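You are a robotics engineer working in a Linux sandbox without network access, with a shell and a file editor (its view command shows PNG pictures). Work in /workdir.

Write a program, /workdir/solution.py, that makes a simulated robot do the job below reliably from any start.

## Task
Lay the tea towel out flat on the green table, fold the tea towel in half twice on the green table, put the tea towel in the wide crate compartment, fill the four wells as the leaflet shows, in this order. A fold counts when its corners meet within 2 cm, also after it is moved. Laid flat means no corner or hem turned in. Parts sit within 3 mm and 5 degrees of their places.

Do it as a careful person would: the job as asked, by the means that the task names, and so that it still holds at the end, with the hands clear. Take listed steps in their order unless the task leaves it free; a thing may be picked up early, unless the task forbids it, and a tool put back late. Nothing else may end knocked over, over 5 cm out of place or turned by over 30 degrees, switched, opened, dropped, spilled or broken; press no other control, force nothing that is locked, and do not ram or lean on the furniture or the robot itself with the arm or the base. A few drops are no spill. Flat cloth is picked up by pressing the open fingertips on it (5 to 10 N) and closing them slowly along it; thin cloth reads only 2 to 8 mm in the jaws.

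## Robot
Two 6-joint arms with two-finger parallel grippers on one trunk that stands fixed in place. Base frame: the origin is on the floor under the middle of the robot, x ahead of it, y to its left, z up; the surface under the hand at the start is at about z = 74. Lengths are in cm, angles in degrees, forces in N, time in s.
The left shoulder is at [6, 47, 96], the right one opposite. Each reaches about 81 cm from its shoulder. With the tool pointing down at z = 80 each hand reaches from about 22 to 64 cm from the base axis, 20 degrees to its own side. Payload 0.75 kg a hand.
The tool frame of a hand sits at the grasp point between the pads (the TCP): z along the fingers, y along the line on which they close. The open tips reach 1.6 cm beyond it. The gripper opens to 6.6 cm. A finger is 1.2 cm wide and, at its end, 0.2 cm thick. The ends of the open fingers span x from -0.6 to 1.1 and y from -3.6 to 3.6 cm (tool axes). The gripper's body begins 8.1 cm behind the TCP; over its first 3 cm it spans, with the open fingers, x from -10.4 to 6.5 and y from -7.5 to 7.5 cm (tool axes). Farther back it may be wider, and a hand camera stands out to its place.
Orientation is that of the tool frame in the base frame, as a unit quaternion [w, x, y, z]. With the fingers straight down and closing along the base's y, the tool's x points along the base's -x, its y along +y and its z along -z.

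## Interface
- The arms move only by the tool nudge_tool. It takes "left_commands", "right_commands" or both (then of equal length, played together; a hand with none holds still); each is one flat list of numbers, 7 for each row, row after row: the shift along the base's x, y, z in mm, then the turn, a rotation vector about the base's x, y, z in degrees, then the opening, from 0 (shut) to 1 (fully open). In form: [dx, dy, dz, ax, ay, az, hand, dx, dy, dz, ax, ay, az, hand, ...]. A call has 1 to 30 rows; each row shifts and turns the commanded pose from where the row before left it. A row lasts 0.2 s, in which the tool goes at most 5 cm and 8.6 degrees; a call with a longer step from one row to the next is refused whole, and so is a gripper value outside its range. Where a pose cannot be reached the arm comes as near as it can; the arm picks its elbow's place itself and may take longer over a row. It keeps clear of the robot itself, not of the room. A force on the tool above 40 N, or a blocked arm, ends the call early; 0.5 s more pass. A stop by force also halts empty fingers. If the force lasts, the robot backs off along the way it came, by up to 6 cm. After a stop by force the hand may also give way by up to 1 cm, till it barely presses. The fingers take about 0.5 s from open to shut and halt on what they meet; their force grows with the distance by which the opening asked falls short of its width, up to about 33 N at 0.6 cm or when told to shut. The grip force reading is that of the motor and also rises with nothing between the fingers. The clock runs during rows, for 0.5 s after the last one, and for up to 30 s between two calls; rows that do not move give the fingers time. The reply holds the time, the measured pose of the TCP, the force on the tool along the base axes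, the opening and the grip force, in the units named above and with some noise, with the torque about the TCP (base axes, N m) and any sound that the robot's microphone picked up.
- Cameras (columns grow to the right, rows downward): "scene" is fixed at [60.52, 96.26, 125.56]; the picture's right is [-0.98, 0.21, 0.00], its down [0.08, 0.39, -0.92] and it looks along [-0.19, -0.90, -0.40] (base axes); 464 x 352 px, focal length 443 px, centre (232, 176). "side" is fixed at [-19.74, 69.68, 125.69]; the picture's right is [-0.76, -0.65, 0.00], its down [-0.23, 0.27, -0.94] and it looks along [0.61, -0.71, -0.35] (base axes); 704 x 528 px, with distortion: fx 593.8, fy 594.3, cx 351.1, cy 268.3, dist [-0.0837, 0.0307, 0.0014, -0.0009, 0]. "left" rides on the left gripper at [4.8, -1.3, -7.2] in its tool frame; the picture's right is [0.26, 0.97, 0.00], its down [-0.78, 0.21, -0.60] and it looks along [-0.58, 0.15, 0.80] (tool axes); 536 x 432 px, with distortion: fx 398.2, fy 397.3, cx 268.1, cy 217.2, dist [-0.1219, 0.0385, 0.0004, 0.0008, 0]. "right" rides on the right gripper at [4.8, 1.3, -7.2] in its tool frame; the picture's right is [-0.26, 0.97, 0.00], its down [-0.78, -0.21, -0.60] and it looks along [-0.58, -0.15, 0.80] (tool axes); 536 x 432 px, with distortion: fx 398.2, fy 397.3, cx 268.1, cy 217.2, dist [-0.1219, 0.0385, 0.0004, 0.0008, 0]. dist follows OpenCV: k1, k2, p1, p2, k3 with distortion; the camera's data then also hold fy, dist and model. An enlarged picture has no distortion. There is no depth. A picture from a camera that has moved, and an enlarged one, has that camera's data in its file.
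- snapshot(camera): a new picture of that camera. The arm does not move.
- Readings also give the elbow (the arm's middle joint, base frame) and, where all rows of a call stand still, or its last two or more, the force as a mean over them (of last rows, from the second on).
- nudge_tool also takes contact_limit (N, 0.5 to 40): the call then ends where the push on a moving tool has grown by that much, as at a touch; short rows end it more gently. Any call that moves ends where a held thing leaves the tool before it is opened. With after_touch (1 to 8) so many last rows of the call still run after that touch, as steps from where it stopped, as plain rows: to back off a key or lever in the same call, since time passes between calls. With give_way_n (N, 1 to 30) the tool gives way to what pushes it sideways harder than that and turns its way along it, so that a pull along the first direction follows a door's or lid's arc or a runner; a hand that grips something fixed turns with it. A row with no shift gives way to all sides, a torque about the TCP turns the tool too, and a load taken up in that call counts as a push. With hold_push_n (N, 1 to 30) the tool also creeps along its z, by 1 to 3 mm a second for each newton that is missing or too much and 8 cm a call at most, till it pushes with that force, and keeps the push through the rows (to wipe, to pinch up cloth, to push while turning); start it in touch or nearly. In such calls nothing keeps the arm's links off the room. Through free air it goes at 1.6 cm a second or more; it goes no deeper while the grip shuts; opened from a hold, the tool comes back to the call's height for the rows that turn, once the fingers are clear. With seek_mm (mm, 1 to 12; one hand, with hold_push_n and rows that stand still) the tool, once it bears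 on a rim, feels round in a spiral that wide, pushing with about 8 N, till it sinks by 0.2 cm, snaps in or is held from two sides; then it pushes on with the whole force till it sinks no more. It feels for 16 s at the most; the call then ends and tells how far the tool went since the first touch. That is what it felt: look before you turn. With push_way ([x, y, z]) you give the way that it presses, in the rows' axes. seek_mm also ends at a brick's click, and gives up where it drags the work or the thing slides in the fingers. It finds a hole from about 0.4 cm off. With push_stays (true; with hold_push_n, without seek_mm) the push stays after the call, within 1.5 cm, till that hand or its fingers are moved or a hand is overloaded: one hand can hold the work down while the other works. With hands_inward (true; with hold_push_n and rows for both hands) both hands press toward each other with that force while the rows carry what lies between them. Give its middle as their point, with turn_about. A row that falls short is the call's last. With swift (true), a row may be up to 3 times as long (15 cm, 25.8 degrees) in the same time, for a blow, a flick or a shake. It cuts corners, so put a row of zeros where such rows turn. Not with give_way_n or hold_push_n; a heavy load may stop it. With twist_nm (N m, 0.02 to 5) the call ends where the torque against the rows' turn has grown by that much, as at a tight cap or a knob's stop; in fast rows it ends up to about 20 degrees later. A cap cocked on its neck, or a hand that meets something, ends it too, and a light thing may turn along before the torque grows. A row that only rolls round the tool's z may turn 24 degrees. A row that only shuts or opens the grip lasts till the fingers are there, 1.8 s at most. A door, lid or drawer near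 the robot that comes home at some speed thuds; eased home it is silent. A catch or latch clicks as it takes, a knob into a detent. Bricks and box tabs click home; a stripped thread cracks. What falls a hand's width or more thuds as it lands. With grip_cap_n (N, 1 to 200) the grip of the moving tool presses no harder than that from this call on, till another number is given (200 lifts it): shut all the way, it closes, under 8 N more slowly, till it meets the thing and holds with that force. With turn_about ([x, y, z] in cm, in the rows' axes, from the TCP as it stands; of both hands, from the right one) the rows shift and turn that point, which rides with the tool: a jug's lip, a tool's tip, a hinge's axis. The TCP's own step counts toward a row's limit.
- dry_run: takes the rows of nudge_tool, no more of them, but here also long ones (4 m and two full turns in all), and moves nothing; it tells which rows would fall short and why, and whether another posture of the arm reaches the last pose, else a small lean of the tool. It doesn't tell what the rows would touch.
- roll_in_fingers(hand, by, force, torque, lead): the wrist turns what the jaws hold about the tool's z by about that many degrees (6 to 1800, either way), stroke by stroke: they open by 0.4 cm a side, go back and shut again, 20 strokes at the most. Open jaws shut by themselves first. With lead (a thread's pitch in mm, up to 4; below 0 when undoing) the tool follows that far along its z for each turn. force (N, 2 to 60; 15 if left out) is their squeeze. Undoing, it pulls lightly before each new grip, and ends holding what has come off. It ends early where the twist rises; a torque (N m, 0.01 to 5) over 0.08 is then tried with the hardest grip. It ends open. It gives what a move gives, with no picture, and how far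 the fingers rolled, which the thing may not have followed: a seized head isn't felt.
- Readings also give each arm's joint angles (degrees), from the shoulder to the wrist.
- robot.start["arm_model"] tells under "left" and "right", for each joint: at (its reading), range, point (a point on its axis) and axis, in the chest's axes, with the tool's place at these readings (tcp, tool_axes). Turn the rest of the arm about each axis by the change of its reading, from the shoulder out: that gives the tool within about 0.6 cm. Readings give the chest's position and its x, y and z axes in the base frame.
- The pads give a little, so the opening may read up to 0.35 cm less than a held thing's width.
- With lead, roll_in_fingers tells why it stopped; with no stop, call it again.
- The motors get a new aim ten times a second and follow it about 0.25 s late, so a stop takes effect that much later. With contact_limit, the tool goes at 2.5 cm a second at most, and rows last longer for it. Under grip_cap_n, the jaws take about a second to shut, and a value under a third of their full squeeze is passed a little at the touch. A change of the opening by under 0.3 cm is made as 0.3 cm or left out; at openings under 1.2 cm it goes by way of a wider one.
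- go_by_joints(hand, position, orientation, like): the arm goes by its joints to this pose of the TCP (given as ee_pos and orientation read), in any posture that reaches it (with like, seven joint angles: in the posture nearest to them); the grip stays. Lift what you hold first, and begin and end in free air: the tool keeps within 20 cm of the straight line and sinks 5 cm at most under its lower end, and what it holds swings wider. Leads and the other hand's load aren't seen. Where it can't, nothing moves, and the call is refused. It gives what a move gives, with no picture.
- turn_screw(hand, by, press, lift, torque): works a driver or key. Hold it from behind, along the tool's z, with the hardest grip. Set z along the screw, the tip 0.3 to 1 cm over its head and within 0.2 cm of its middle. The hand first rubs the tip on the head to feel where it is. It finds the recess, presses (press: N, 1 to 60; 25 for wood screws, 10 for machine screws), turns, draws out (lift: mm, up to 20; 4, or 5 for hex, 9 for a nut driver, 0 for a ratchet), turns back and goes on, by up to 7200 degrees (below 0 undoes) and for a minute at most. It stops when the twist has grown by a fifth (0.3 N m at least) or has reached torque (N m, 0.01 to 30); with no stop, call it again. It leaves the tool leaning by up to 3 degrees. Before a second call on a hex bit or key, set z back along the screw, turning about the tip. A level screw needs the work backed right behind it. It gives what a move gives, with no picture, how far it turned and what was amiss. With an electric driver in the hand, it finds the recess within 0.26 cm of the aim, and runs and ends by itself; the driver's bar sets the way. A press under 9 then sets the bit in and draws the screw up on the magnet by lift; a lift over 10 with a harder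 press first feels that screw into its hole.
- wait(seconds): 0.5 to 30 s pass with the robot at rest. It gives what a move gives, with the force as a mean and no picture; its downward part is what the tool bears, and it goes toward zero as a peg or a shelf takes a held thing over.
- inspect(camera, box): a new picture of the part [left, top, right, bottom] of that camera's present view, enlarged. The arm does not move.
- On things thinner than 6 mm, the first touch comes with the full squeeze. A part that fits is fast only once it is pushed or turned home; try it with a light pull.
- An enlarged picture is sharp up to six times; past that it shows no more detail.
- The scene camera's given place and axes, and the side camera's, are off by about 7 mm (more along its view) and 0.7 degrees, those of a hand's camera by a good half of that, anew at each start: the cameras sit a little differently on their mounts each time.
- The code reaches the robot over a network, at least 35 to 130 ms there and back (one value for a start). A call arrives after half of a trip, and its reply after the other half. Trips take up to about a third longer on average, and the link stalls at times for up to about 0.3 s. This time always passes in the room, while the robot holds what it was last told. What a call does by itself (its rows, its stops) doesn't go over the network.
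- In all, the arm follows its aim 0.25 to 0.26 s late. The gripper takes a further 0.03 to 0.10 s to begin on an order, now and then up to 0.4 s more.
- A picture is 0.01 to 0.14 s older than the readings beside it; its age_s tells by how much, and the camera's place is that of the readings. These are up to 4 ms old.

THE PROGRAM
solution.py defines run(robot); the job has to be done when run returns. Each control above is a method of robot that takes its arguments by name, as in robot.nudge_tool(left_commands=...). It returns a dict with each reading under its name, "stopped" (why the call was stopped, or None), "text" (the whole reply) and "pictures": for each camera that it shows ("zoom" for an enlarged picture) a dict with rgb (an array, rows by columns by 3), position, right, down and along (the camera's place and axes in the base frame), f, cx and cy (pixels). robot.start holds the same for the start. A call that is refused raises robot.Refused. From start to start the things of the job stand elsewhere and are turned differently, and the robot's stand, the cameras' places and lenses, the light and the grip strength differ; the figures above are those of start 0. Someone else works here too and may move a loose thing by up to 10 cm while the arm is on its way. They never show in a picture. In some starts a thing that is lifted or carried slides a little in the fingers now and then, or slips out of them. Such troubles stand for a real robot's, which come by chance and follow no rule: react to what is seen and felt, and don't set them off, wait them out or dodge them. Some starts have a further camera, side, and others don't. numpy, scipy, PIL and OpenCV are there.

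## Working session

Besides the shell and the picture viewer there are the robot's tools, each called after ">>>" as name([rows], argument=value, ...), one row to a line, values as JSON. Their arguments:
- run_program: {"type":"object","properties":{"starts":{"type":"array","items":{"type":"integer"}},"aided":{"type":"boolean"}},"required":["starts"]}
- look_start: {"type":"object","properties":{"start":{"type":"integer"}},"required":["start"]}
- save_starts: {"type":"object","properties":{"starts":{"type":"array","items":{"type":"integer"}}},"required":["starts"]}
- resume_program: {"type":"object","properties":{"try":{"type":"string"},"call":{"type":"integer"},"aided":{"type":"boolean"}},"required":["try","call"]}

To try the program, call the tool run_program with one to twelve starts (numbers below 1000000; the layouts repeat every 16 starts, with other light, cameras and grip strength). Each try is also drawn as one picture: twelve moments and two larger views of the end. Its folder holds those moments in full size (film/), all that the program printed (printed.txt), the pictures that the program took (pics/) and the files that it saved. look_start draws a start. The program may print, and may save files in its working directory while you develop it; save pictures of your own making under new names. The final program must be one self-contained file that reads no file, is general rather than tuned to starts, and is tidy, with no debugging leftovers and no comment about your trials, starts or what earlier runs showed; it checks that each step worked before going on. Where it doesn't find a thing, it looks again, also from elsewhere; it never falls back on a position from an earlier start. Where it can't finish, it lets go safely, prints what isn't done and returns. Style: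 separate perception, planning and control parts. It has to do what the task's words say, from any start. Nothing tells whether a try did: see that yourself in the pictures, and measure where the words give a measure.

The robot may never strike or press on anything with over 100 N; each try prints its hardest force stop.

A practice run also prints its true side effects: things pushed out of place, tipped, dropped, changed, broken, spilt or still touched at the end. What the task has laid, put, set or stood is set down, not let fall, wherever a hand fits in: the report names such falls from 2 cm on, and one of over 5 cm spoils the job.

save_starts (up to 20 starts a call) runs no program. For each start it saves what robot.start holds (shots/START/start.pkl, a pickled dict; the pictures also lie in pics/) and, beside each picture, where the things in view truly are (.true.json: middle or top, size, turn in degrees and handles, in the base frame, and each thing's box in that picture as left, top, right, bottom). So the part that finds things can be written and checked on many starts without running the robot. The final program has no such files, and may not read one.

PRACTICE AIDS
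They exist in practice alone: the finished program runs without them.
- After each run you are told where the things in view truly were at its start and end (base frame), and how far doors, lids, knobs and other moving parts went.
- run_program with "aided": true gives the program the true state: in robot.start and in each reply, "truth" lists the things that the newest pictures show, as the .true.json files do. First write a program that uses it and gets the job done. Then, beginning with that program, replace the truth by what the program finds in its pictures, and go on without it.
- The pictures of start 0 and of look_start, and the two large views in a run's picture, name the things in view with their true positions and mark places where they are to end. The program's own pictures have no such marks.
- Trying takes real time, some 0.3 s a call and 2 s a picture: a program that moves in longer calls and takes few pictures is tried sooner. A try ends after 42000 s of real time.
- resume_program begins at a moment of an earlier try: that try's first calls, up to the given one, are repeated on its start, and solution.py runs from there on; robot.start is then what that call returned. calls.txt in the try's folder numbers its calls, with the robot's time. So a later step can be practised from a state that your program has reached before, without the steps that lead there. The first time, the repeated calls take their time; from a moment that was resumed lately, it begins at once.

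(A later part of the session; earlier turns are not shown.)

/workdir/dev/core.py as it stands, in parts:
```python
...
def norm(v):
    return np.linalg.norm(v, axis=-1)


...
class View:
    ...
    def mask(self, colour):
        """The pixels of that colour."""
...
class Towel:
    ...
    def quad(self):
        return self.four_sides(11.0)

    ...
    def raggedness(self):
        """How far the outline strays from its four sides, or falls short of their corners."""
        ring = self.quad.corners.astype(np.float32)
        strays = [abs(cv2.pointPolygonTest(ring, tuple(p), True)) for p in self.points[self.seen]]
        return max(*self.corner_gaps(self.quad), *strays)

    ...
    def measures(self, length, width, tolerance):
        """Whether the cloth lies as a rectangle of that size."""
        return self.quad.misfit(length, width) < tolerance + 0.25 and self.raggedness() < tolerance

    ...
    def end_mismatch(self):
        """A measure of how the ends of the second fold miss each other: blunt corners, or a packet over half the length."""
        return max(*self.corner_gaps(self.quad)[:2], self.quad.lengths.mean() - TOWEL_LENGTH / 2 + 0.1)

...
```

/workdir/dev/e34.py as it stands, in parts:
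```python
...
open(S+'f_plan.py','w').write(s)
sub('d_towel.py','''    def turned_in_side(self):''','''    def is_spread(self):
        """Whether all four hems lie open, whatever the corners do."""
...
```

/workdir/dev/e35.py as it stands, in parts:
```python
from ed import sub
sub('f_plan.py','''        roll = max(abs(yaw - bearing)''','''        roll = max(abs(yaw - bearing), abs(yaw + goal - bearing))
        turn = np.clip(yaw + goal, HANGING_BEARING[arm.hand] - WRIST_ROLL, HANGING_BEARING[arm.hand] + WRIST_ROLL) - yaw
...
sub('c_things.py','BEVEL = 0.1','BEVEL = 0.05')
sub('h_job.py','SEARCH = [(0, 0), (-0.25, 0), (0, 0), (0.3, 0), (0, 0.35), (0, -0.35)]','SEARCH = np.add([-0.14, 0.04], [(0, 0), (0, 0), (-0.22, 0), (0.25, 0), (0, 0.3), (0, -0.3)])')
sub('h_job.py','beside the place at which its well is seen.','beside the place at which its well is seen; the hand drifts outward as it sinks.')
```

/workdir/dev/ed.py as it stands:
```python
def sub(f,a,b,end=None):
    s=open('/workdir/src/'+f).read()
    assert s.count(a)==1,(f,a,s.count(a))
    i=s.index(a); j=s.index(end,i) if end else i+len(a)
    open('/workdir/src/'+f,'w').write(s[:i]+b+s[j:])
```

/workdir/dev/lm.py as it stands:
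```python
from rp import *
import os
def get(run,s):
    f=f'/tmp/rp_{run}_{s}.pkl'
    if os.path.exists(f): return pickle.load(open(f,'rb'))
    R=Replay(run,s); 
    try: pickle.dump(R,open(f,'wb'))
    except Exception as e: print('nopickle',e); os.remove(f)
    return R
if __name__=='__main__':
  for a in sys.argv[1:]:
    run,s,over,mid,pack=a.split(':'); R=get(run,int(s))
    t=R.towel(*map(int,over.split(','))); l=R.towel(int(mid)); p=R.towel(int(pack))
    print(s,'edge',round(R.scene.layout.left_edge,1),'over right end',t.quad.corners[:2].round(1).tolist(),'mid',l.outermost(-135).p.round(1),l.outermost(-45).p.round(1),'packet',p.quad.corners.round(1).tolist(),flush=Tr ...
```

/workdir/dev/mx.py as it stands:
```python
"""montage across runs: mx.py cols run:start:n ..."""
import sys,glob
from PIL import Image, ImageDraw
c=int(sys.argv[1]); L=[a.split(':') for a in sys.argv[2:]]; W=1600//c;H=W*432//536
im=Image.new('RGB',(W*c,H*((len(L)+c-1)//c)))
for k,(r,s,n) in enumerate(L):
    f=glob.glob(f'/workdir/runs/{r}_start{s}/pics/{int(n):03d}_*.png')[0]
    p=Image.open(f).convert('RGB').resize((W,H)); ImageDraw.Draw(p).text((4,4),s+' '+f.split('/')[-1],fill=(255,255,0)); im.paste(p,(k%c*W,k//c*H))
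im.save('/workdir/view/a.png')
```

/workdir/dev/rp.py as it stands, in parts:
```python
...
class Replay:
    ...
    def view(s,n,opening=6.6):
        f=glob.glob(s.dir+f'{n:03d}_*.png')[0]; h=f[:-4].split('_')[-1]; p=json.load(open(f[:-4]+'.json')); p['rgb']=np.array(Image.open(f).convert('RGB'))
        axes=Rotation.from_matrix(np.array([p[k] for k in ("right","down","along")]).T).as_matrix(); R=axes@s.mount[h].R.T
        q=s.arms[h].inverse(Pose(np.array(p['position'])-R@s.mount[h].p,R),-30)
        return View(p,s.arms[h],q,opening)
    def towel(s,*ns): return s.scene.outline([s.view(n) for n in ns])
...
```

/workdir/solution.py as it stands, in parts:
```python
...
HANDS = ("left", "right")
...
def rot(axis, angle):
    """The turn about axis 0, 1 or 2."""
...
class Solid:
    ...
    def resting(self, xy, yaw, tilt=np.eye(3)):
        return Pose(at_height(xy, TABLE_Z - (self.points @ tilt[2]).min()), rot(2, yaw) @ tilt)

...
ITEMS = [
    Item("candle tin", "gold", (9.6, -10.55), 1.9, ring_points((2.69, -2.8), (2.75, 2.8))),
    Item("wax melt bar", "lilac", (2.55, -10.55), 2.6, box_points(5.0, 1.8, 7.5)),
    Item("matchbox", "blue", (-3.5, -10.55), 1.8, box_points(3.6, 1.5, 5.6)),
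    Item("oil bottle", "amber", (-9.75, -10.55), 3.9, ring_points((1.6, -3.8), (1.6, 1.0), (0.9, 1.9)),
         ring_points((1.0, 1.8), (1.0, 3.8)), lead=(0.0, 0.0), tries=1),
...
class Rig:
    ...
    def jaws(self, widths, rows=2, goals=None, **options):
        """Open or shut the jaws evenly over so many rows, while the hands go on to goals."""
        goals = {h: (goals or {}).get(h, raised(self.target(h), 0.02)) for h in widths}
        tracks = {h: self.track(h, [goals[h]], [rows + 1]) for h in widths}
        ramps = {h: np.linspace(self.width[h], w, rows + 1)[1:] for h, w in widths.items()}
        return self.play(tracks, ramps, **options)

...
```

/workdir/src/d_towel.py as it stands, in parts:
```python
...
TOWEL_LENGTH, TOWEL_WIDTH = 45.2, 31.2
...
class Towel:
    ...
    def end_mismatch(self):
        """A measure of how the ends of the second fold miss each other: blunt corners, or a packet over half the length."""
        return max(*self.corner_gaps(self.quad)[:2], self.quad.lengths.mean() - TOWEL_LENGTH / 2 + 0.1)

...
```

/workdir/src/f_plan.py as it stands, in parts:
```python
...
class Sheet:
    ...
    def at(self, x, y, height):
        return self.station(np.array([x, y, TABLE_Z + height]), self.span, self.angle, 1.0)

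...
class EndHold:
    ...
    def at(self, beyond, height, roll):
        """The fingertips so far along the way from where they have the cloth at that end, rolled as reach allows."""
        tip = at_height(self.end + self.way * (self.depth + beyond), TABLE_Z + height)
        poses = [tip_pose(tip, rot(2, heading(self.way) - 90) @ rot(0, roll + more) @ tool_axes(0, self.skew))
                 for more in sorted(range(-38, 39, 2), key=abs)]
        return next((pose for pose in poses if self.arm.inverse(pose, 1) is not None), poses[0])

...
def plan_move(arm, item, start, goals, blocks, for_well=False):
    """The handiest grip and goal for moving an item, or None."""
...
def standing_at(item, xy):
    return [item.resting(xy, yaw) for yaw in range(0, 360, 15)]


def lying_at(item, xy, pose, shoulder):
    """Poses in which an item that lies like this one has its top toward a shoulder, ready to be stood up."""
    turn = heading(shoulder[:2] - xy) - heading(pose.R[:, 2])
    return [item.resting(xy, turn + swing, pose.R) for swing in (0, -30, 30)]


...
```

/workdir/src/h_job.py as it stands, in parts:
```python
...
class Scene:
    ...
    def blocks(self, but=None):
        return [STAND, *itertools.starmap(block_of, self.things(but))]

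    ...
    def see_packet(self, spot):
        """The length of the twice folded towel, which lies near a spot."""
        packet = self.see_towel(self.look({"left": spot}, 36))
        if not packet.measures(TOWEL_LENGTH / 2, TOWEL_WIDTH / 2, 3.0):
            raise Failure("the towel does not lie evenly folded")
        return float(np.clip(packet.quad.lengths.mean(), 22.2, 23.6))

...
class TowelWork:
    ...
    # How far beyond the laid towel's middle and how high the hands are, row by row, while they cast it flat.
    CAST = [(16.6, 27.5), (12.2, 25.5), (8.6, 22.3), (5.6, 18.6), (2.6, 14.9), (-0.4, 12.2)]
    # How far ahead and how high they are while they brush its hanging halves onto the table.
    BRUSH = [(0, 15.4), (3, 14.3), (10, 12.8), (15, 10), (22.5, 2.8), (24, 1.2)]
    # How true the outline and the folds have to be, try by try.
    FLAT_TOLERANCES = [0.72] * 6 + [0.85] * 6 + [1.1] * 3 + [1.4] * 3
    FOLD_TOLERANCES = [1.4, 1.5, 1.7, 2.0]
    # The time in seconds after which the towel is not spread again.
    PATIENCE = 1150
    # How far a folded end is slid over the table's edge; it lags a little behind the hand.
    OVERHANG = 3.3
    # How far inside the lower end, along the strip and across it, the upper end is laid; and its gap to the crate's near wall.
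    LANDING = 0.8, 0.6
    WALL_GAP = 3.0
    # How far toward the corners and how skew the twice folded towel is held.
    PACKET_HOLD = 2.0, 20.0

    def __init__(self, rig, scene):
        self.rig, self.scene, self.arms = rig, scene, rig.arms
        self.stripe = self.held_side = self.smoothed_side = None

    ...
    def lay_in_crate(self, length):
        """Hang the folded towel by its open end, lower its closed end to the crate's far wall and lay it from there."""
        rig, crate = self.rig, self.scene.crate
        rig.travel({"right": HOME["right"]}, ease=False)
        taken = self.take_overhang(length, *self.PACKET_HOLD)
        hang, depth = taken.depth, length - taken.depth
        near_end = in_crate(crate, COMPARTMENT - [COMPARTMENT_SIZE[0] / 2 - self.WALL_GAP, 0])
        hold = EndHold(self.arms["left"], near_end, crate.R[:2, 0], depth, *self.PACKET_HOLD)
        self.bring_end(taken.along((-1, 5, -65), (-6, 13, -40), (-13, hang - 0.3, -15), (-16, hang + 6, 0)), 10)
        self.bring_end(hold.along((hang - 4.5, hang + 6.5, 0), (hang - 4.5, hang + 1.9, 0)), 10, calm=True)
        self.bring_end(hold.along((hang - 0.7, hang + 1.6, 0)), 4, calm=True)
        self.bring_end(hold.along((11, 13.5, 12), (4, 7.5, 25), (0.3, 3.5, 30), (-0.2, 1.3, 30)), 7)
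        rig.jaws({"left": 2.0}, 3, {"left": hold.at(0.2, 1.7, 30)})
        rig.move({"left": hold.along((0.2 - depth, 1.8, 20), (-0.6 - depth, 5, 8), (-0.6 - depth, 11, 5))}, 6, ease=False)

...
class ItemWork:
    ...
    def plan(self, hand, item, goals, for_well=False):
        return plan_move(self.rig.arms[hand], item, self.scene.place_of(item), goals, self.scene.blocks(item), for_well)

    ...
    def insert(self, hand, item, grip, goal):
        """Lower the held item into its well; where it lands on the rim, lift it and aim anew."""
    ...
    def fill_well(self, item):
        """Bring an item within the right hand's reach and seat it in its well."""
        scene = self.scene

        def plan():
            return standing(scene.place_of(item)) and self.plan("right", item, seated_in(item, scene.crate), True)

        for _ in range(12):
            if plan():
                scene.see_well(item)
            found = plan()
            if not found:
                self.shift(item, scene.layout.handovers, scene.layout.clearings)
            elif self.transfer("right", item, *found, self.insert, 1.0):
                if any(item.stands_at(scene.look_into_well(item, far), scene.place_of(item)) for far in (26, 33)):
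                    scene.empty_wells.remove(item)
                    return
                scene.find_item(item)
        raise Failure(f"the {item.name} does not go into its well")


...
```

```bash
cd /workdir/dev; export OMP_NUM_THREADS=1 OPENBLAS_NUM_THREADS=1; cat > pk.py <<'EOF'
"""top views and measures of the last packet looks of runs"""
from lm import *
out=[]
for a in sys.argv[1:]:
    run,s=a.split(':'); R=get(run,int(s)); hand={n:glob.glob(R.dir+f'{n:03d}_*.png')[0][:-4].split('_')[-1][0] for n in R.ns}
    ns=R.ns[20:]
    # the two pictures of the packed towel are the last two left ones in a row before the wells
    crate=[n for n in ns if hand[n]=='r' and n>200 and R.view(n).mask('wood').mean()>0.25]
    if not crate: print(s,'none'); continue
    before=[n for n in ns if n<crate[0]]; k=max(i for i,n in enumerate(before) if hand[n]=='r')
    rows=[]
    for n in before[k+1:]:
        try: t=R.towel(n)
        except Exception: continue
        if not t.measures(22.6,15.6,3.0): continue
        rows.append((n,t))
    pickle.dump([(n,t.quad.corners,t.points,t.seen) for n,t in rows],open(f'/tmp/pk_{s}.pkl','wb'))
    print(s,' | '.join('%d em %.2f rag %.2f L %s W %s'%(n,t.end_mismatch(),t.raggedness(),t.quad.lengths.round(1),t.quad.widths.round(1)) for n,t in rows[:2]),flush=True)
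    open('/tmp/pkn.txt','a').write(f'{run}:{s}:{rows[0][0]}\n' if rows else '')
EOF
rm -f /tmp/pkn.txt; cat /tmp/c.txt | cut -c1-110 | head -14; (timeout 280 python3 pk.py 043:{238,239,240,241,242,243,244,245} 039:{218,219,220,221} > /tmp/p1.txt 2>&1 &  timeout 280 python3 pk.py 043:{246,247,248,249} 041:{237,228,230,231,233,234,235} > /tmp/p2.txt 2>&1; wait); cat /tmp/p1.txt /tmp/p2.txt | cut -c1-200; python3 mx.py 6 $(sort -t: -k2 /tmp/pkn.txt)
```

```text
{228:[[30.8, -48.3, 75.2], [31.1, -48.7, 75.1], [30.1, -48.8, 75.2], [30.4, -48.0, 74.6]],
230:[[30.3, -47.5, 75.1], [30.4, -48.2, 74.9], [30.2, -48.2, 74.7], [30.2, -47.8, 74.6]],
231:[[30.4, -47.7, 75.0], [30.4, -48.4, 74.6], [30.0, -48.1, 74.6], [30.1, -46.5, 74.6]],
233:[[30.4, -48.3, 75.1], [30.6, -48.9, 74.9], [30.4, -49.0, 74.8], [30.6, -48.7, 74.6]],
234:[[30.7, -47.6, 75.5], [30.5, -48.0, 75.4], [29.9, -48.3, 74.9], [29.8, -48.0, 74.6]],
235:[[30.7, -47.6, 75.0], [30.9, -48.1, 74.9], [31.4, -48.4, 74.7], [31.3, -48.2, 74.6]],
236:[[30.1, -48.7, 75.7], [30.4, -49.1, 75.5], [29.2, -49.3, 74.9], [29.4, -49.2, 74.6]],
237:[[35.6, -52.7, 75.9], [37.5, -52.8, 76.0], [35.4, -53.4, 75.1], [35.7, -52.6, 74.6]]}
238 596 em 1.48 rag 1.48 L [23.  23.1] W [16.7 15.8] | 607 em 0.39 rag 1.45 L [22.9 22.9] W [16.3 16.3]
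239 252 em 1.04 rag 1.71 L [23.2 23.5] W [16.5 16.2] | 267 em 1.59 rag 1.66 L [24.1 23.1] W [16.6 16.3]
240 220 em 2.97 rag 2.97 L [23. 23.] W [16.2 16.4] | 222 em 0.56 rag 0.59 L [23.  23.1] W [16.5 16.9]
241 278 em 1.20 rag 1.33 L [23.  22.8] W [16.2 15.9] | 289 em 0.49 rag 0.64 L [22.7 22.7] W [16.4 15.8]
242 225 em 0.76 rag 2.60 L [22.9 23.3] W [16.  16.3] | 237 em 0.60 rag 0.53 L [23.2 23. ] W [16.6 16.1]
243 224 em 1.70 rag 1.78 L [23.2 23.2] W [16.3 16.2] | 235 em 0.54 rag 0.54 L [22.9 23. ] W [16.5 16.1]
244 247 em 2.32 rag 2.32 L [22.8 22.6] W [16.2 15.8] | 250 em 0.28 rag 0.54 L [22.6 22.8] W [16.2 16.2]
245 257 em 1.35 rag 1.43 L [16.5 16.3] W [23.  22.9]
218 487 em 0.79 rag 2.30 L [23.1 23.5] W [16.7 16.2] | 499 em 0.75 rag 1.67 L [23.3 23.2] W [16.4 16.5]
219 264 em 0.62 rag 0.87 L [22.8 23. ] W [16.5 15.7] | 266 em 0.64 rag 0.64 L [22.8 23. ] W [16.4 16.1]
220 337 em 2.79 rag 1.69 L [25.4 25.2] W [15.5 16.6] | 347 em 0.86 rag 0.86 L [15.8 16.4] W [24.5 24.8]
221 none
246 253 em 1.48 rag 1.79 L [22.8 23. ] W [16.5 16.2] | 264 em 0.52 rag 2.79 L [22.8 23. ] W [16.5 16.1]
247 
248 390 em 0.98 rag 0.98 L [22.9 23.1] W [16.  16.1] | 400 em 0.42 rag 1.08 L [23.  22.9] W [16.3 16.2]
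249 254 em 1.13 rag 1.66 L [23.  23.5] W [16.2 16.1] | 277 em 0.78 rag 0.78 L [20.5 20.4] W [16.5 16.2]
237 249 em 1.95 rag 1.95 L [22.8 23. ] W [15.7 16.2] | 251 em 0.63 rag 0.77 L [23.  23.3] W [15.9 16.2]
228 213 em 0.59 rag 2.41 L [23.  23.2] W [16.4 16.2] | 215 em 0.48 rag 2.49 L [22.7 23.1] W [16.2 16.3]
230 279 em 1.00 rag 1.93 L [23.2 23.2] W [16.3 16.5] | 290 em 1.36 rag 2.24 L [23.  23.1] W [16.6 15.9]
231 268 em 1.42 rag 1.42 L [22.9 23.1] W [16.2 16.3] | 279 em 0.54 rag 2.36 L [23.1 22.6] W [16.5 15.6]
233 292 em 0.44 rag 2.84 L [22.9 23. ] W [16.4 16.1]
234 222 em 0.87 rag 0.87 L [22.8 23. ] W [16.3 16.4] | 225 em 2.70 rag 2.70 L [22.8 22.9] W [16.1 16.4]
235 239 em 2.24 rag 2.61 L [22.9 23.1] W [16.2 16.1] | 241 em 0.71 rag 1.00 L [23.  23.4] W [16.4 16.2]
```

View /workdir/view/a.png

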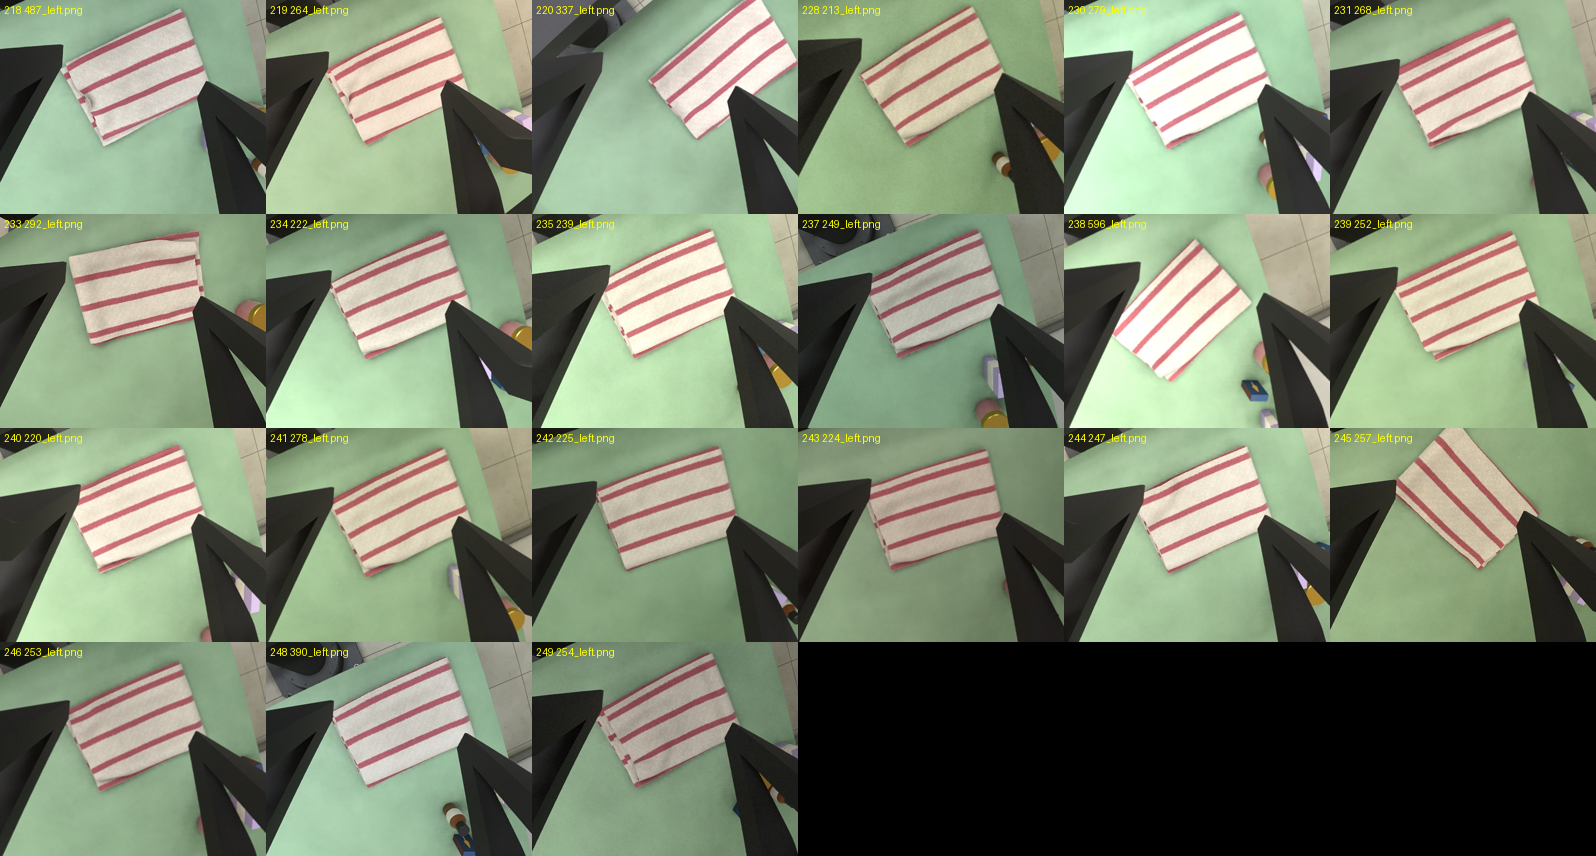

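```bash
cd /workdir; cp -r src src_043; cp solution.py solution_043.py; cd dev; export OMP_NUM_THREADS=1 OPENBLAS_NUM_THREADS=1; cat > /tmp/e2.py <<'EOF'
from ed import sub
sub('f_plan.py', '''"""Poses in which an item that lies like this one has its top toward a shoulder, ready to be stood up."""''',
    '''"""Poses in which an item that lies like this one can be stood up: its top is toward a shoulder, but for the wrist's roll."""''')
sub('f_plan.py', "for swing in (0, -30, 30)]", "for swing in (-30, 30)]")
sub('h_job.py', "LANDING = 0.8, 0.6", "LANDING = 1.1, 0.6")
sub('d_towel.py', "self.quad.lengths.mean() - TOWEL_LENGTH / 2 + 0.1)", "self.quad.lengths.mean() - TOWEL_LENGTH / 2 - 0.05)")
sub('h_job.py', "22.2, 23.6))", "22.2, 23.2))")
sub('h_job.py', """rig.jaws({"left": 2.0}, 3, {"left": hold.at(0.2, 1.7, 30)})""", """rig.jaws({"left": 2.4}, 4, {"left": hold.at(0.2, 1.7, 30)})""")
sub('h_job.py', """        for _ in range(12):
            if plan():""", """        for _ in range(16):
            if plan():""")
sub('h_job.py', "PATIENCE = 1150", "PATIENCE = 700")
EOF
PYTHONPATH=. python3 /tmp/e2.py; ./build.sh; cat > /tmp/w2.py <<'EOF'
import sys; sys.path.insert(0,'/workdir/dev')
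from lm import *
R=get('043',241); sc=R.scene; arms=R.arms; blocks=sc.blocks(); L=sc.layout
for it in ITEMS:
  for name,tilt in [('a',rot(0,90))]+([] if it.round else [('b',rot(1,90))]):
    p=it.resting((32,0),20,tilt); res=[]
    for h in ('left',):
      for g in lying_at(it,L.clearings[0],p,arms[h].shoulder):
        res.append(next(((tuple(s),k) for s in [*L.handovers,*L.clearings] for k in HANDS if plan_move(arms[k],it,g,standing_at(it,s),blocks)),None))
    print(it.name,name,[r and (np.array(r[0]).tolist(),r[1]) for r in res],flush=True)
EOF
(timeout 100 python3 /tmp/w2.py) & (timeout 100 python3 world.py 2 9 slip | cut -c1-200); wait
```

```text
candle tin a [([32.0, 0.0], 'left'), ([32.0, 0.0], 'left')]
wax melt bar a [([32.0, 0.0], 'left'), ([32.0, 0.0], 'left')]
wax melt bar b [([32.0, 0.0], 'left'), ([32.0, 0.0], 'left')]
matchbox a [([32.0, 0.0], 'left'), ([32.0, 0.0], 'left')]
matchbox b [([32.0, 0.0], 'left'), ([32.0, 0.0], 'left')]
oil bottle a [([32.0, 0.0], 'left'), ([32.0, 0.0], 'left')]
== start 2
  released candle tin from 0.2 up -1.00
  t 1049 cpu 43 calls 494 pics 126 [25, 243, 313, 338, 388, 557, 830, 878, 997] {('clear', 'stand'): 0.6, ('well candle tin', 'stand'): -0.4, ('well candle tin', 'wax melt bar'): -0.1}
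  crate [-0.4 -0.1] wells [0.07, 0.09, 0.16, 0.06]
  near wax melt bar ['shift', 'transfer', 'pick', 'move', 'follow', [61.0, 50.0, 77.0], [33.0, -38.0, 98.0]]
  near stand ['shift', 'transfer', 'pick', 'move', 'follow', [33.0, -3.0, 78.0], [33.0, -38.0, 98.0]]
== start 9
  t 767 cpu 44 calls 353 pics 88 [26, 116, 196, 219, 269, 442, 492, 547, 649] {}
  crate [-0.4  0.1] wells [0.12, 0.14, 0.11, 0.07]
```

```bash
cd /workdir; sed -i 's/PATIENCE = 700/PATIENCE = 800/' src/h_job.py; dev/build.sh; diff solution_043.py solution.py | grep '^>' | cut -c1-170
```

```text
>         return max(*self.corner_gaps(self.quad)[:2], self.quad.lengths.mean() - TOWEL_LENGTH / 2 - 0.05)
>     """Poses in which an item that lies like this one can be stood up: its top is toward a shoulder, but for the wrist's roll."""
>     return [item.resting(xy, turn + swing, pose.R) for swing in (-30, 30)]
>         return float(np.clip(packet.quad.lengths.mean(), 22.2, 23.2))
>     PATIENCE = 800
>     LANDING = 1.1, 0.6
>         rig.jaws({"left": 2.4}, 4, {"left": hold.at(0.2, 1.7, 30)})
>         for _ in range(16):
```

>>> run_program(starts=[250,251,252,253,254,255,256,257,258,259])

```text
start 250: the program ran to its end; ended at 836 s after 494 calls; force stops 0; side effects: none; picture: runs/046_start250/film.png
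truly, at the start (base frame, cm): tea towel middle [52.2, -3.0, 76.0], its own corners [[44.2, 4.8, 74.1], [53.2, 3.2, 74.1], [62.9, 4.0, 74.1], [55.2, -19.0, 74.2]], 25% lying open; green table top [54.9, -14.0, 74.0], turned 90.0 degrees; wide crate compartment top [42.0, -40.5, 74.5], turned -90.0 degrees; candle tin middle [47.9, 34.7, 76.8], turned -151.0 degrees; wax melt bar middle [49.2, 20.3, 77.7], turned -132.0 degrees; blue matchbox middle [60.8, 35.5, 76.8], turned -52.0 degrees; small oil bottle middle [26.5, 8.3, 77.8], turned -20.0 degrees
truly, at the end (base frame, cm): tea towel middle [40.4, 2.1, 74.2], its own corners [[47.9, 24.9, 75.1], [24.5, 22.9, 75.3], [25.7, -19.5, 74.4], [50.9, -20.0, 75.2]], 84% lying open; green table top [54.9, -14.0, 74.0], turned 90.0 degrees; wide crate compartment top [42.0, -40.5, 74.5], turned -90.0 degrees; candle tin middle [54.0, 40.9, 76.8], turned -129.0 degrees; wax melt bar middle [53.8, 31.9, 77.7], turned 164.0 degrees; blue matchbox middle [60.8, 35.5, 76.8], turned -52.0 degrees; small oil bottle middle [65.9, 41.4, 77.8], turned 128.0 degrees; gift crate middle [42.0, -44.0, 75.8], turned -90.0 degrees
Stopped: the towel does not lie flat. Not done: lay the towel flat, fold it twice, put it in the crate, put the candle tin in its well, put the wax melt bar in its well, put the matchbox in its well, put the oil bottle in its well.

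start 251: the program ran to its end; ended at 700 s after 400 calls; force stops 0; side effects: none; picture: runs/046_start251/film.png
truly, at the start (base frame, cm): tea towel middle [44.9, -1.6, 75.9], its own corners [[39.0, 8.2, 74.1], [46.6, 3.1, 74.1], [61.6, 2.0, 74.1], [45.6, -18.2, 74.2]], 28% lying open; green table top [54.9, -14.0, 74.0], turned 90.0 degrees; wide crate compartment top [42.0, -40.5, 74.5], turned -90.0 degrees; candle tin middle [68.4, 16.6, 76.8], turned 47.0 degrees; wax melt bar middle [49.0, 26.2, 77.7], turned -43.0 degrees; blue matchbox middle [38.3, 23.4, 76.8], turned 172.0 degrees; small oil bottle middle [23.5, 27.4, 77.8], turned 97.0 degrees
truly, at the end (base frame, cm): tea towel middle [41.7, -40.8, 74.8], its own corners [[30.7, -47.7, 75.0], [31.0, -47.9, 75.0], [30.9, -48.1, 74.8], [31.0, -47.7, 74.6]], 26% lying open; green table top [54.9, -14.0, 74.0], turned 90.0 degrees; wide crate compartment top [41.4, -39.7, 74.5], turned -89.0 degrees; candle tin middle [51.1, -53.7, 78.2], turned 37.0 degrees; wax melt bar middle [44.2, -53.8, 79.1], turned 91.0 degrees; blue matchbox middle [38.0, -53.9, 78.2], turned -89.0 degrees; small oil bottle middle [31.7, -53.9, 79.2], turned 85.0 degrees; gift crate middle [41.4, -43.2, 75.8], turned -89.0 degrees

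start 252: the program ran to its end; ended at 869 s after 490 calls; force stops 0; side effects: none; picture: runs/046_start252/film.png
truly, at the start (base frame, cm): tea towel middle [47.1, 2.9, 76.0], its own corners [[37.9, 11.2, 74.1], [46.4, 8.8, 74.1], [58.3, 9.3, 77.7], [50.7, -13.8, 74.1]], 24% lying open; green table top [54.9, -14.0, 74.0], turned 90.0 degrees; wide crate compartment top [42.0, -40.5, 74.5], turned -90.0 degrees; candle tin middle [54.6, 25.7, 76.8], turned -87.0 degrees; wax melt bar middle [31.8, 29.4, 77.7], turned 97.0 degrees; blue matchbox middle [45.3, 36.6, 76.8], turned 84.0 degrees; small oil bottle middle [40.1, 17.2, 77.8], turned -174.0 degrees; gift crate middle [42.0, -44.0, 75.8], turned -90.0 degrees
truly, at the end (base frame, cm): tea towel middle [41.5, -41.6, 74.9], its own corners [[30.4, -48.3, 75.1], [30.6, -48.7, 75.1], [30.6, -49.3, 75.0], [30.8, -49.0, 74.6]], 27% lying open; green table top [54.9, -14.0, 74.0], turned 90.0 degrees; wide crate compartment top [40.8, -40.4, 74.5], turned -89.0 degrees; candle tin middle [50.6, -54.2, 78.2], turned 80.0 degrees; wax melt bar middle [43.7, -54.4, 79.1], turned -89.0 degrees; blue matchbox middle [37.5, -53.9, 78.8], turned -89.0 degrees; small oil bottle middle [62.8, 30.8, 77.8], turned -179.0 degrees; gift crate middle [40.8, -43.9, 75.8], turned -89.0 degrees; leaflet middle [72.5, -44.2, 87.3], turned -92.0 degrees
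Stopped: the matchbox is not in sight. Not done: put the matchbox in its well, put the oil bottle in its well.

start 253: the program ran to its end; ended at 987 s after 555 calls; force stops 0; side effects: none; picture: runs/046_start253/film.png
truly, at the start (base frame, cm): tea towel middle [49.9, -14.3, 75.9], its own corners [[42.2, -5.7, 74.1], [50.3, -7.7, 74.1], [63.3, -6.8, 74.2], [51.4, -31.2, 74.2]], 29% lying open; green table top [60.0, -19.0, 74.0], turned 90.0 degrees; wide crate compartment top [47.0, -45.5, 74.5], turned -90.0 degrees; candle tin middle [60.8, 4.1, 76.8], turned 57.0 degrees; wax melt bar middle [50.7, 18.4, 77.7], turned 163.0 degrees; blue matchbox middle [30.3, 14.5, 76.8], turned 159.0 degrees; small oil bottle middle [43.5, 35.8, 77.8], turned 35.0 degrees; gift crate middle [47.0, -49.0, 75.8], turned -90.0 degrees
truly, at the end (base frame, cm): tea towel middle [46.4, -46.2, 74.9], its own corners [[35.3, -52.6, 75.6], [35.5, -53.3, 74.7], [35.9, -53.7, 74.6], [35.8, -53.3, 74.6]], 25% lying open; green table top [60.0, -19.0, 74.0], turned 90.0 degrees; wide crate compartment top [45.8, -44.9, 74.5], turned -89.0 degrees; candle tin middle [55.7, -58.9, 78.2], turned -59.0 degrees; wax melt bar middle [48.5, -59.0, 79.1], turned -89.0 degrees; blue matchbox middle [42.4, -59.0, 78.2], turned -89.0 degrees; small oil bottle middle [36.1, -59.1, 79.2], turned -92.0 degrees; gift crate middle [45.9, -48.4, 75.8], turned -89.0 degrees

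start 254: the program ran to its end; ended at 1116 s after 601 calls; force stops 1, the hardest at 44 N; side effects: none; picture: runs/046_start254/film.png
truly, at the start (base frame, cm): tea towel middle [46.5, -15.2, 76.1], its own corners [[42.3, -4.9, 74.1], [49.4, -10.0, 74.1], [59.2, -13.1, 76.9], [40.0, -28.5, 74.2]], 25% lying open; green table top [54.9, -24.0, 74.0], turned 90.0 degrees; wide crate compartment top [42.0, -50.5, 74.5], turned -90.0 degrees; candle tin middle [41.5, 27.8, 76.8], turned 133.0 degrees; wax melt bar middle [37.9, 5.7, 77.7], turned -30.0 degrees; blue matchbox middle [49.1, 9.1, 76.8], turned -135.0 degrees; small oil bottle middle [28.9, 15.4, 77.8], turned -178.0 degrees; gift crate middle [42.0, -54.0, 75.8], turned -90.0 degrees; leaflet middle [67.6, -57.9, 87.3], turned -89.0 degrees
truly, at the end (base frame, cm): tea towel middle [41.3, -51.0, 74.9], its own corners [[30.1, -57.3, 75.9], [30.4, -58.1, 75.5], [30.2, -58.1, 75.2], [30.2, -57.2, 75.1]], 26% lying open; green table top [54.9, -24.0, 74.0], turned 90.0 degrees; wide crate compartment top [41.3, -49.9, 74.5], turned -90.0 degrees; candle tin middle [50.9, -63.9, 78.2], turned 29.0 degrees; wax melt bar middle [43.9, -63.9, 79.1], turned 90.0 degrees; blue matchbox middle [37.8, -64.0, 78.2], turned -89.0 degrees; small oil bottle middle [31.5, -64.0, 79.2], turned 104.0 degrees; gift crate middle [41.3, -53.4, 75.8], turned -90.0 degrees; leaflet middle [67.6, -57.9, 87.3], turned -89.0 degrees

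start 255: the program ran to its end; ended at 711 s after 404 calls; force stops 0; side effects: none; picture: runs/046_start255/film.png
truly, at the start (base frame, cm): tea towel middle [45.0, -0.8, 76.0], its own corners [[33.0, 2.9, 74.1], [43.7, 3.4, 74.1], [57.9, 8.7, 76.3], [47.9, -17.4, 74.1]], 29% lying open; green table top [55.0, -14.0, 74.0], turned 90.0 degrees; wide crate compartment top [42.0, -40.5, 74.5], turned -90.0 degrees; candle tin middle [54.7, 38.6, 76.8], turned -136.0 degrees; wax melt bar middle [32.0, 26.9, 77.7], turned 94.0 degrees; blue matchbox middle [32.5, 8.1, 76.8], turned -162.0 degrees; small oil bottle middle [49.9, 15.7, 77.8], turned -163.0 degrees; gift crate middle [42.0, -44.0, 75.8], turned -90.0 degrees
truly, at the end (base frame, cm): tea towel middle [41.5, -41.4, 74.9], its own corners [[30.2, -47.6, 75.2], [30.7, -48.1, 75.1], [30.2, -47.9, 74.7], [30.2, -47.5, 74.6]], 26% lying open; green table top [55.0, -14.0, 74.0], turned 90.0 degrees; wide crate compartment top [41.2, -40.1, 74.5], turned -90.0 degrees; candle tin middle [50.9, -54.3, 78.2], turned 74.0 degrees; wax melt bar middle [43.9, -54.2, 79.1], turned -90.0 degrees; blue matchbox middle [37.7, -54.1, 78.2], turned -90.0 degrees; small oil bottle middle [31.4, -54.3, 79.2], turned 95.0 degrees; gift crate middle [41.2, -43.6, 75.8], turned -90.0 degrees

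start 256: the program ran to its end; ended at 672 s after 368 calls; force stops 0; side effects: none; picture: runs/046_start256/film.png
truly, at the start (base frame, cm): tea towel middle [50.5, -1.8, 75.9], its own corners [[42.8, 6.0, 74.1], [51.4, 5.0, 74.1], [61.1, 6.0, 74.1], [52.5, -19.1, 74.2]], 28% lying open; green table top [54.9, -14.0, 74.0], turned 90.0 degrees; wide crate compartment top [42.0, -40.5, 74.5], turned -90.0 degrees; candle tin middle [71.5, 28.7, 76.8], turned -127.0 degrees; wax melt bar middle [50.0, 11.7, 77.7], turned -149.0 degrees; blue matchbox middle [51.9, 35.8, 76.8], turned 110.0 degrees; small oil bottle middle [39.9, 23.8, 77.8], turned 53.0 degrees
truly, at the end (base frame, cm): tea towel middle [41.3, -41.4, 74.8], its own corners [[30.3, -48.5, 75.0], [30.5, -49.0, 74.8], [30.2, -48.5, 74.8], [30.4, -48.1, 74.6]], 26% lying open; green table top [54.9, -14.0, 74.0], turned 90.0 degrees; wide crate compartment top [41.1, -40.1, 74.5], turned -89.0 degrees; candle tin middle [50.9, -54.0, 78.2], turned 109.0 degrees; wax melt bar middle [43.8, -54.1, 79.1], turned -89.0 degrees; blue matchbox middle [37.8, -54.2, 78.2], turned -89.0 degrees; small oil bottle middle [31.4, -54.3, 79.2], turned -54.0 degrees; gift crate middle [41.1, -43.6, 75.8], turned -89.0 degrees

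start 257: the program ran to its end; ended at 927 s after 524 calls; force stops 0; side effects: none; picture: runs/046_start257/film.png
truly, at the start (base frame, cm): tea towel middle [45.1, -7.5, 75.8], its own corners [[36.3, -1.5, 74.1], [44.1, -1.3, 74.1], [51.6, 3.2, 74.1], [53.2, -23.7, 74.2]], 29% lying open; green table top [55.0, -19.0, 74.0], turned 90.0 degrees; wide crate compartment top [42.0, -45.5, 74.5], turned -90.0 degrees; candle tin middle [57.5, 0.9, 76.8], turned 67.0 degrees; wax melt bar middle [54.2, 16.2, 77.7], turned 75.0 degrees; blue matchbox middle [39.7, 16.7, 76.8], turned -89.0 degrees; small oil bottle middle [34.3, 24.8, 77.8], turned -76.0 degrees; gift crate middle [42.0, -49.0, 75.8], turned -90.0 degrees; leaflet middle [70.7, -44.4, 87.3], turned -80.0 degrees
truly, at the end (base frame, cm): tea towel middle [42.3, -46.9, 74.9], its own corners [[31.0, -53.4, 75.6], [31.2, -53.6, 75.6], [31.1, -53.8, 74.8], [31.3, -53.3, 74.6]], 26% lying open; green table top [55.0, -19.0, 74.0], turned 90.0 degrees; wide crate compartment top [42.0, -45.5, 74.5], turned -91.0 degrees; candle tin middle [51.4, -59.8, 78.2], turned -100.0 degrees; wax melt bar middle [44.3, -59.6, 79.1], turned -92.0 degrees; blue matchbox middle [38.2, -59.6, 78.2], turned 89.0 degrees; small oil bottle middle [32.0, -59.4, 79.2], turned 174.0 degrees; gift crate middle [41.9, -49.0, 75.8], turned -91.0 degrees; leaflet middle [71.4, -44.9, 87.3], turned -81.0 degrees

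start 258: the program ran to its end; ended at 1162 s after 633 calls; force stops 1, the hardest at 40 N; side effects: none; picture: runs/046_start258/film.png
truly, at the start (base frame, cm): tea towel middle [40.2, 4.6, 76.0], its own corners [[38.1, 15.3, 74.1], [43.4, 9.9, 74.1], [56.4, 0.1, 76.7], [33.0, -10.7, 74.3]], 27% lying open; green table top [54.9, -4.0, 74.0], turned 90.0 degrees; wide crate compartment top [42.0, -30.5, 74.5], turned -90.0 degrees; candle tin middle [48.5, 20.3, 76.8], turned 151.0 degrees; wax melt bar middle [69.0, 23.9, 77.7], turned 103.0 degrees; blue matchbox middle [47.5, 49.8, 76.8], turned 152.0 degrees; small oil bottle middle [30.1, 22.2, 77.8], turned -166.0 degrees; gift crate middle [42.0, -34.0, 75.8], turned -90.0 degrees
truly, at the end (base frame, cm): tea towel middle [42.3, -31.9, 75.4], its own corners [[31.0, -38.1, 75.0], [32.3, -37.9, 75.9], [30.9, -37.3, 74.6], [33.5, -38.9, 74.6]], 24% lying open; green table top [54.9, -4.0, 74.0], turned 90.0 degrees; wide crate compartment top [41.5, -30.4, 74.5], turned -90.0 degrees; candle tin middle [51.1, -44.4, 78.2], turned -18.0 degrees; wax melt bar middle [44.1, -44.5, 79.1], turned -90.0 degrees; blue matchbox middle [38.0, -44.5, 78.2], turned 91.0 degrees; small oil bottle middle [31.8, -44.6, 79.2], turned 101.0 degrees; gift crate middle [41.5, -33.9, 75.8], turned -90.0 degrees; leaflet middle [72.9, -40.7, 87.3], turned -85.0 degrees

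start 259: the program ran to its end; ended at 908 s after 492 calls; force stops 0; side effects: none; picture: runs/046_start259/film.png
truly, at the start (base frame, cm): tea towel middle [43.0, 4.9, 75.8], its own corners [[34.0, 12.1, 74.1], [42.1, 11.3, 74.1], [55.5, 14.3, 74.1], [46.7, -12.0, 74.1]], 29% lying open; green table top [54.9, -4.0, 74.0], turned 90.0 degrees; wide crate compartment top [42.0, -30.5, 74.5], turned -90.0 degrees; candle tin middle [43.8, 35.1, 76.8], turned 0.0 degrees; wax melt bar middle [58.6, 25.2, 77.7], turned -157.0 degrees; blue matchbox middle [29.1, 26.2, 76.8], turned 148.0 degrees; small oil bottle middle [48.1, 42.6, 77.8], turned -111.0 degrees; gift crate middle [42.0, -34.0, 75.8], turned -90.0 degrees
truly, at the end (base frame, cm): tea towel middle [41.5, -31.2, 74.9], its own corners [[30.3, -37.5, 75.8], [30.6, -37.9, 76.1], [30.4, -38.2, 75.3], [30.6, -37.9, 75.0]], 26% lying open; green table top [54.9, -4.0, 74.0], turned 90.0 degrees; wide crate compartment top [41.0, -30.2, 74.5], turned -90.0 degrees; candle tin middle [50.7, -44.2, 78.2], turned -113.0 degrees; wax melt bar middle [43.7, -44.3, 79.1], turned 90.0 degrees; blue matchbox middle [37.5, -44.3, 78.2], turned 91.0 degrees; small oil bottle middle [31.3, -44.3, 79.2], turned 95.0 degrees; gift crate middle [41.0, -33.7, 75.8], turned -90.0 degrees
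```

```bash
cd /workdir/dev; python3 - <<'EOF'
import numpy as np, itertools
C={251:[[30.7,-47.7,75.0],[31.0,-47.9,75.0],[30.9,-48.1,74.8],[31.0,-47.7,74.6]],
252:[[30.4,-48.3,75.1],[30.6,-48.7,75.1],[30.6,-49.3,75.0],[30.8,-49.0,74.6]],
253:[[35.3,-52.6,75.6],[35.5,-53.3,74.7],[35.9,-53.7,74.6],[35.8,-53.3,74.6]],
254:[[30.1,-57.3,75.9],[30.4,-58.1,75.5],[30.2,-58.1,75.2],[30.2,-57.2,75.1]],
255:[[30.2,-47.6,75.2],[30.7,-48.1,75.1],[30.2,-47.9,74.7],[30.2,-47.5,74.6]],
256:[[30.3,-48.5,75.0],[30.5,-49.0,74.8],[30.2,-48.5,74.8],[30.4,-48.1,74.6]],
257:[[31.0,-53.4,75.6],[31.2,-53.6,75.6],[31.1,-53.8,74.8],[31.3,-53.3,74.6]],
258:[[31.0,-38.1,75.0],[32.3,-37.9,75.9],[30.9,-37.3,74.6],[33.5,-38.9,74.6]],
259:[[30.3,-37.5,75.8],[30.6,-37.9,76.1],[30.4,-38.2,75.3],[30.6,-37.9,75.0]]}
for s,c in C.items():
    c=np.array(c); print(s,round(max(np.linalg.norm(a-b) for a,b in itertools.combinations(c,2)),2),end='; ')
EOF
echo; for s in 250 252 254 258; do echo $s $(ls ../runs/046_start$s/pics | grep png | sed 's/_\(.\).*/\1/' | tail -n +21 | tr '\n' ' '); done; grep -v "nudge_tool$\|snapshot$" ../runs/046_start25[48]/calls.txt | head; python3 mx.py 5 $(ls ../runs/046_start252/pics | grep png | tail -n 15 | sed 's/_.*//; s/^/046:252:/')
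```

```text
251 0.5; 252 1.02; 253 1.6; 254 1.07; 255 0.93; 256 0.93; 257 1.05; 258 3.05; 259 1.1; 
250 030l 031r 033l 034r 037l 053l 069l 085l 086r 097l 098r 109l 110r 113l 115l 116r 136l 137r 139l 140r 142l 145l 146r 166l 167r 169l 170r 172l 174l 177l 178r 195l 196r 198l 199r 201l 216l 217r 219l 220r 222l 224l 225r 241l 242r 244l 245r 247l 259l 260r 262l 263r 266l 268l 269r 288l 289r 291l 292r 294l 296l 297r 312l 313r 316l 317r 319l 328l 329r 331l 332r 335l 337l 338r 355l 356r 358l 359r 361l 363l 364r 379l 380r 382l 383r 386l 397l 398r 400l 401r 403l 405l 406r 425l 426r 428l 429r 431l 433l 434r 449l 450r 452l 453r 455l 468l 469r 472l 473r 475l 477l 478r 496l 497r 499l 500r 502l 504l 505r 520l 521r 523l 524r 526l 537l 538r 540l 541r 543l
252 030l 031r 033l 034r 037l 053l 069l 086l 101l 102r 111l 112r 114l 115r 128r 130r 148l 149r 151l 152r 154l 156l 158r 176l 177r 180l 181r 183l 185l 186r 200l 201r 203l 205l 206r 208r 211l 213l 214r 233l 234r 236l 237r 239l 241l 242r 253l 254r 256l 265l 266r 268l 280r 288l 290l 299l 301l 310l 312l 314r 327r 345l 347l 349r 364r 366l 380r 382r 391r 401r 403l 417r 419r 429r 440r 442l 454r 457r 466r 473r 480r 491r 493l 495r 497r 506r 514r 519r 527r 529r 531l 532r 534l 535r 537l 538r 540l 541r
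254 030l 031r 034l 035r 038l 054l 068l 082l 099l 100r 102l 103r 119l 120r 133r 137r 157l 158r 160l 161r 163r 174l 175r 177l 180l 182l 183r 197r 199r 216l 217r 219l 220r 222r 225l 226r 244l 245r 247l 248r 251r 253l 254r 272l 273r 275l 276r 278r 280l 281r 299l 300r 302l 303r 306r 308l 309r 322l 323r 325r 335l 336r 338r 347l 348r 350r 362r 370l 372l 382l 385l 393l 395l 397r 410r 428l 430l 432r 447r 449l 461r 464r 473r 480r 491r 493l 504r 506r 517r 527r 529l 543r 545r 555r 565r 567l 580r 582r 592r 604r 606l 608r 610r 620r 632r 634l 636r 638r 647r 658r
258 030l 031r 033l 034r 037l 053l 068l 083l 098l 099r 103l 104r 117r 129r 132r 145l 146r 148l 150l 151r 166l 167r 184l 185r 187l 188r 201l 220l 221r 223l 224r 226l 227r 239r 242r 259l 260r 262l 263r 279l 280r 282l 285l 286r 300l 301r 314r 316r 334l 335r 337l 338r 340l 342r 344r 346l 347r 359r 361r 378l 379r 381l 382r 384l 387l 388r 399l 400r 408l 409r 411l 422r 430l 432l 434l 444l 446l 453l 455l 457r 468r 485l 487l 489r 502r 504l 518r 520r 529r 540r 542l 555r 557r 567r 577r 579l 592r 594r 604r 609r 616r 627r 629l 631r 633r 643r 653r 655l 667r 669r 679r 689r
```

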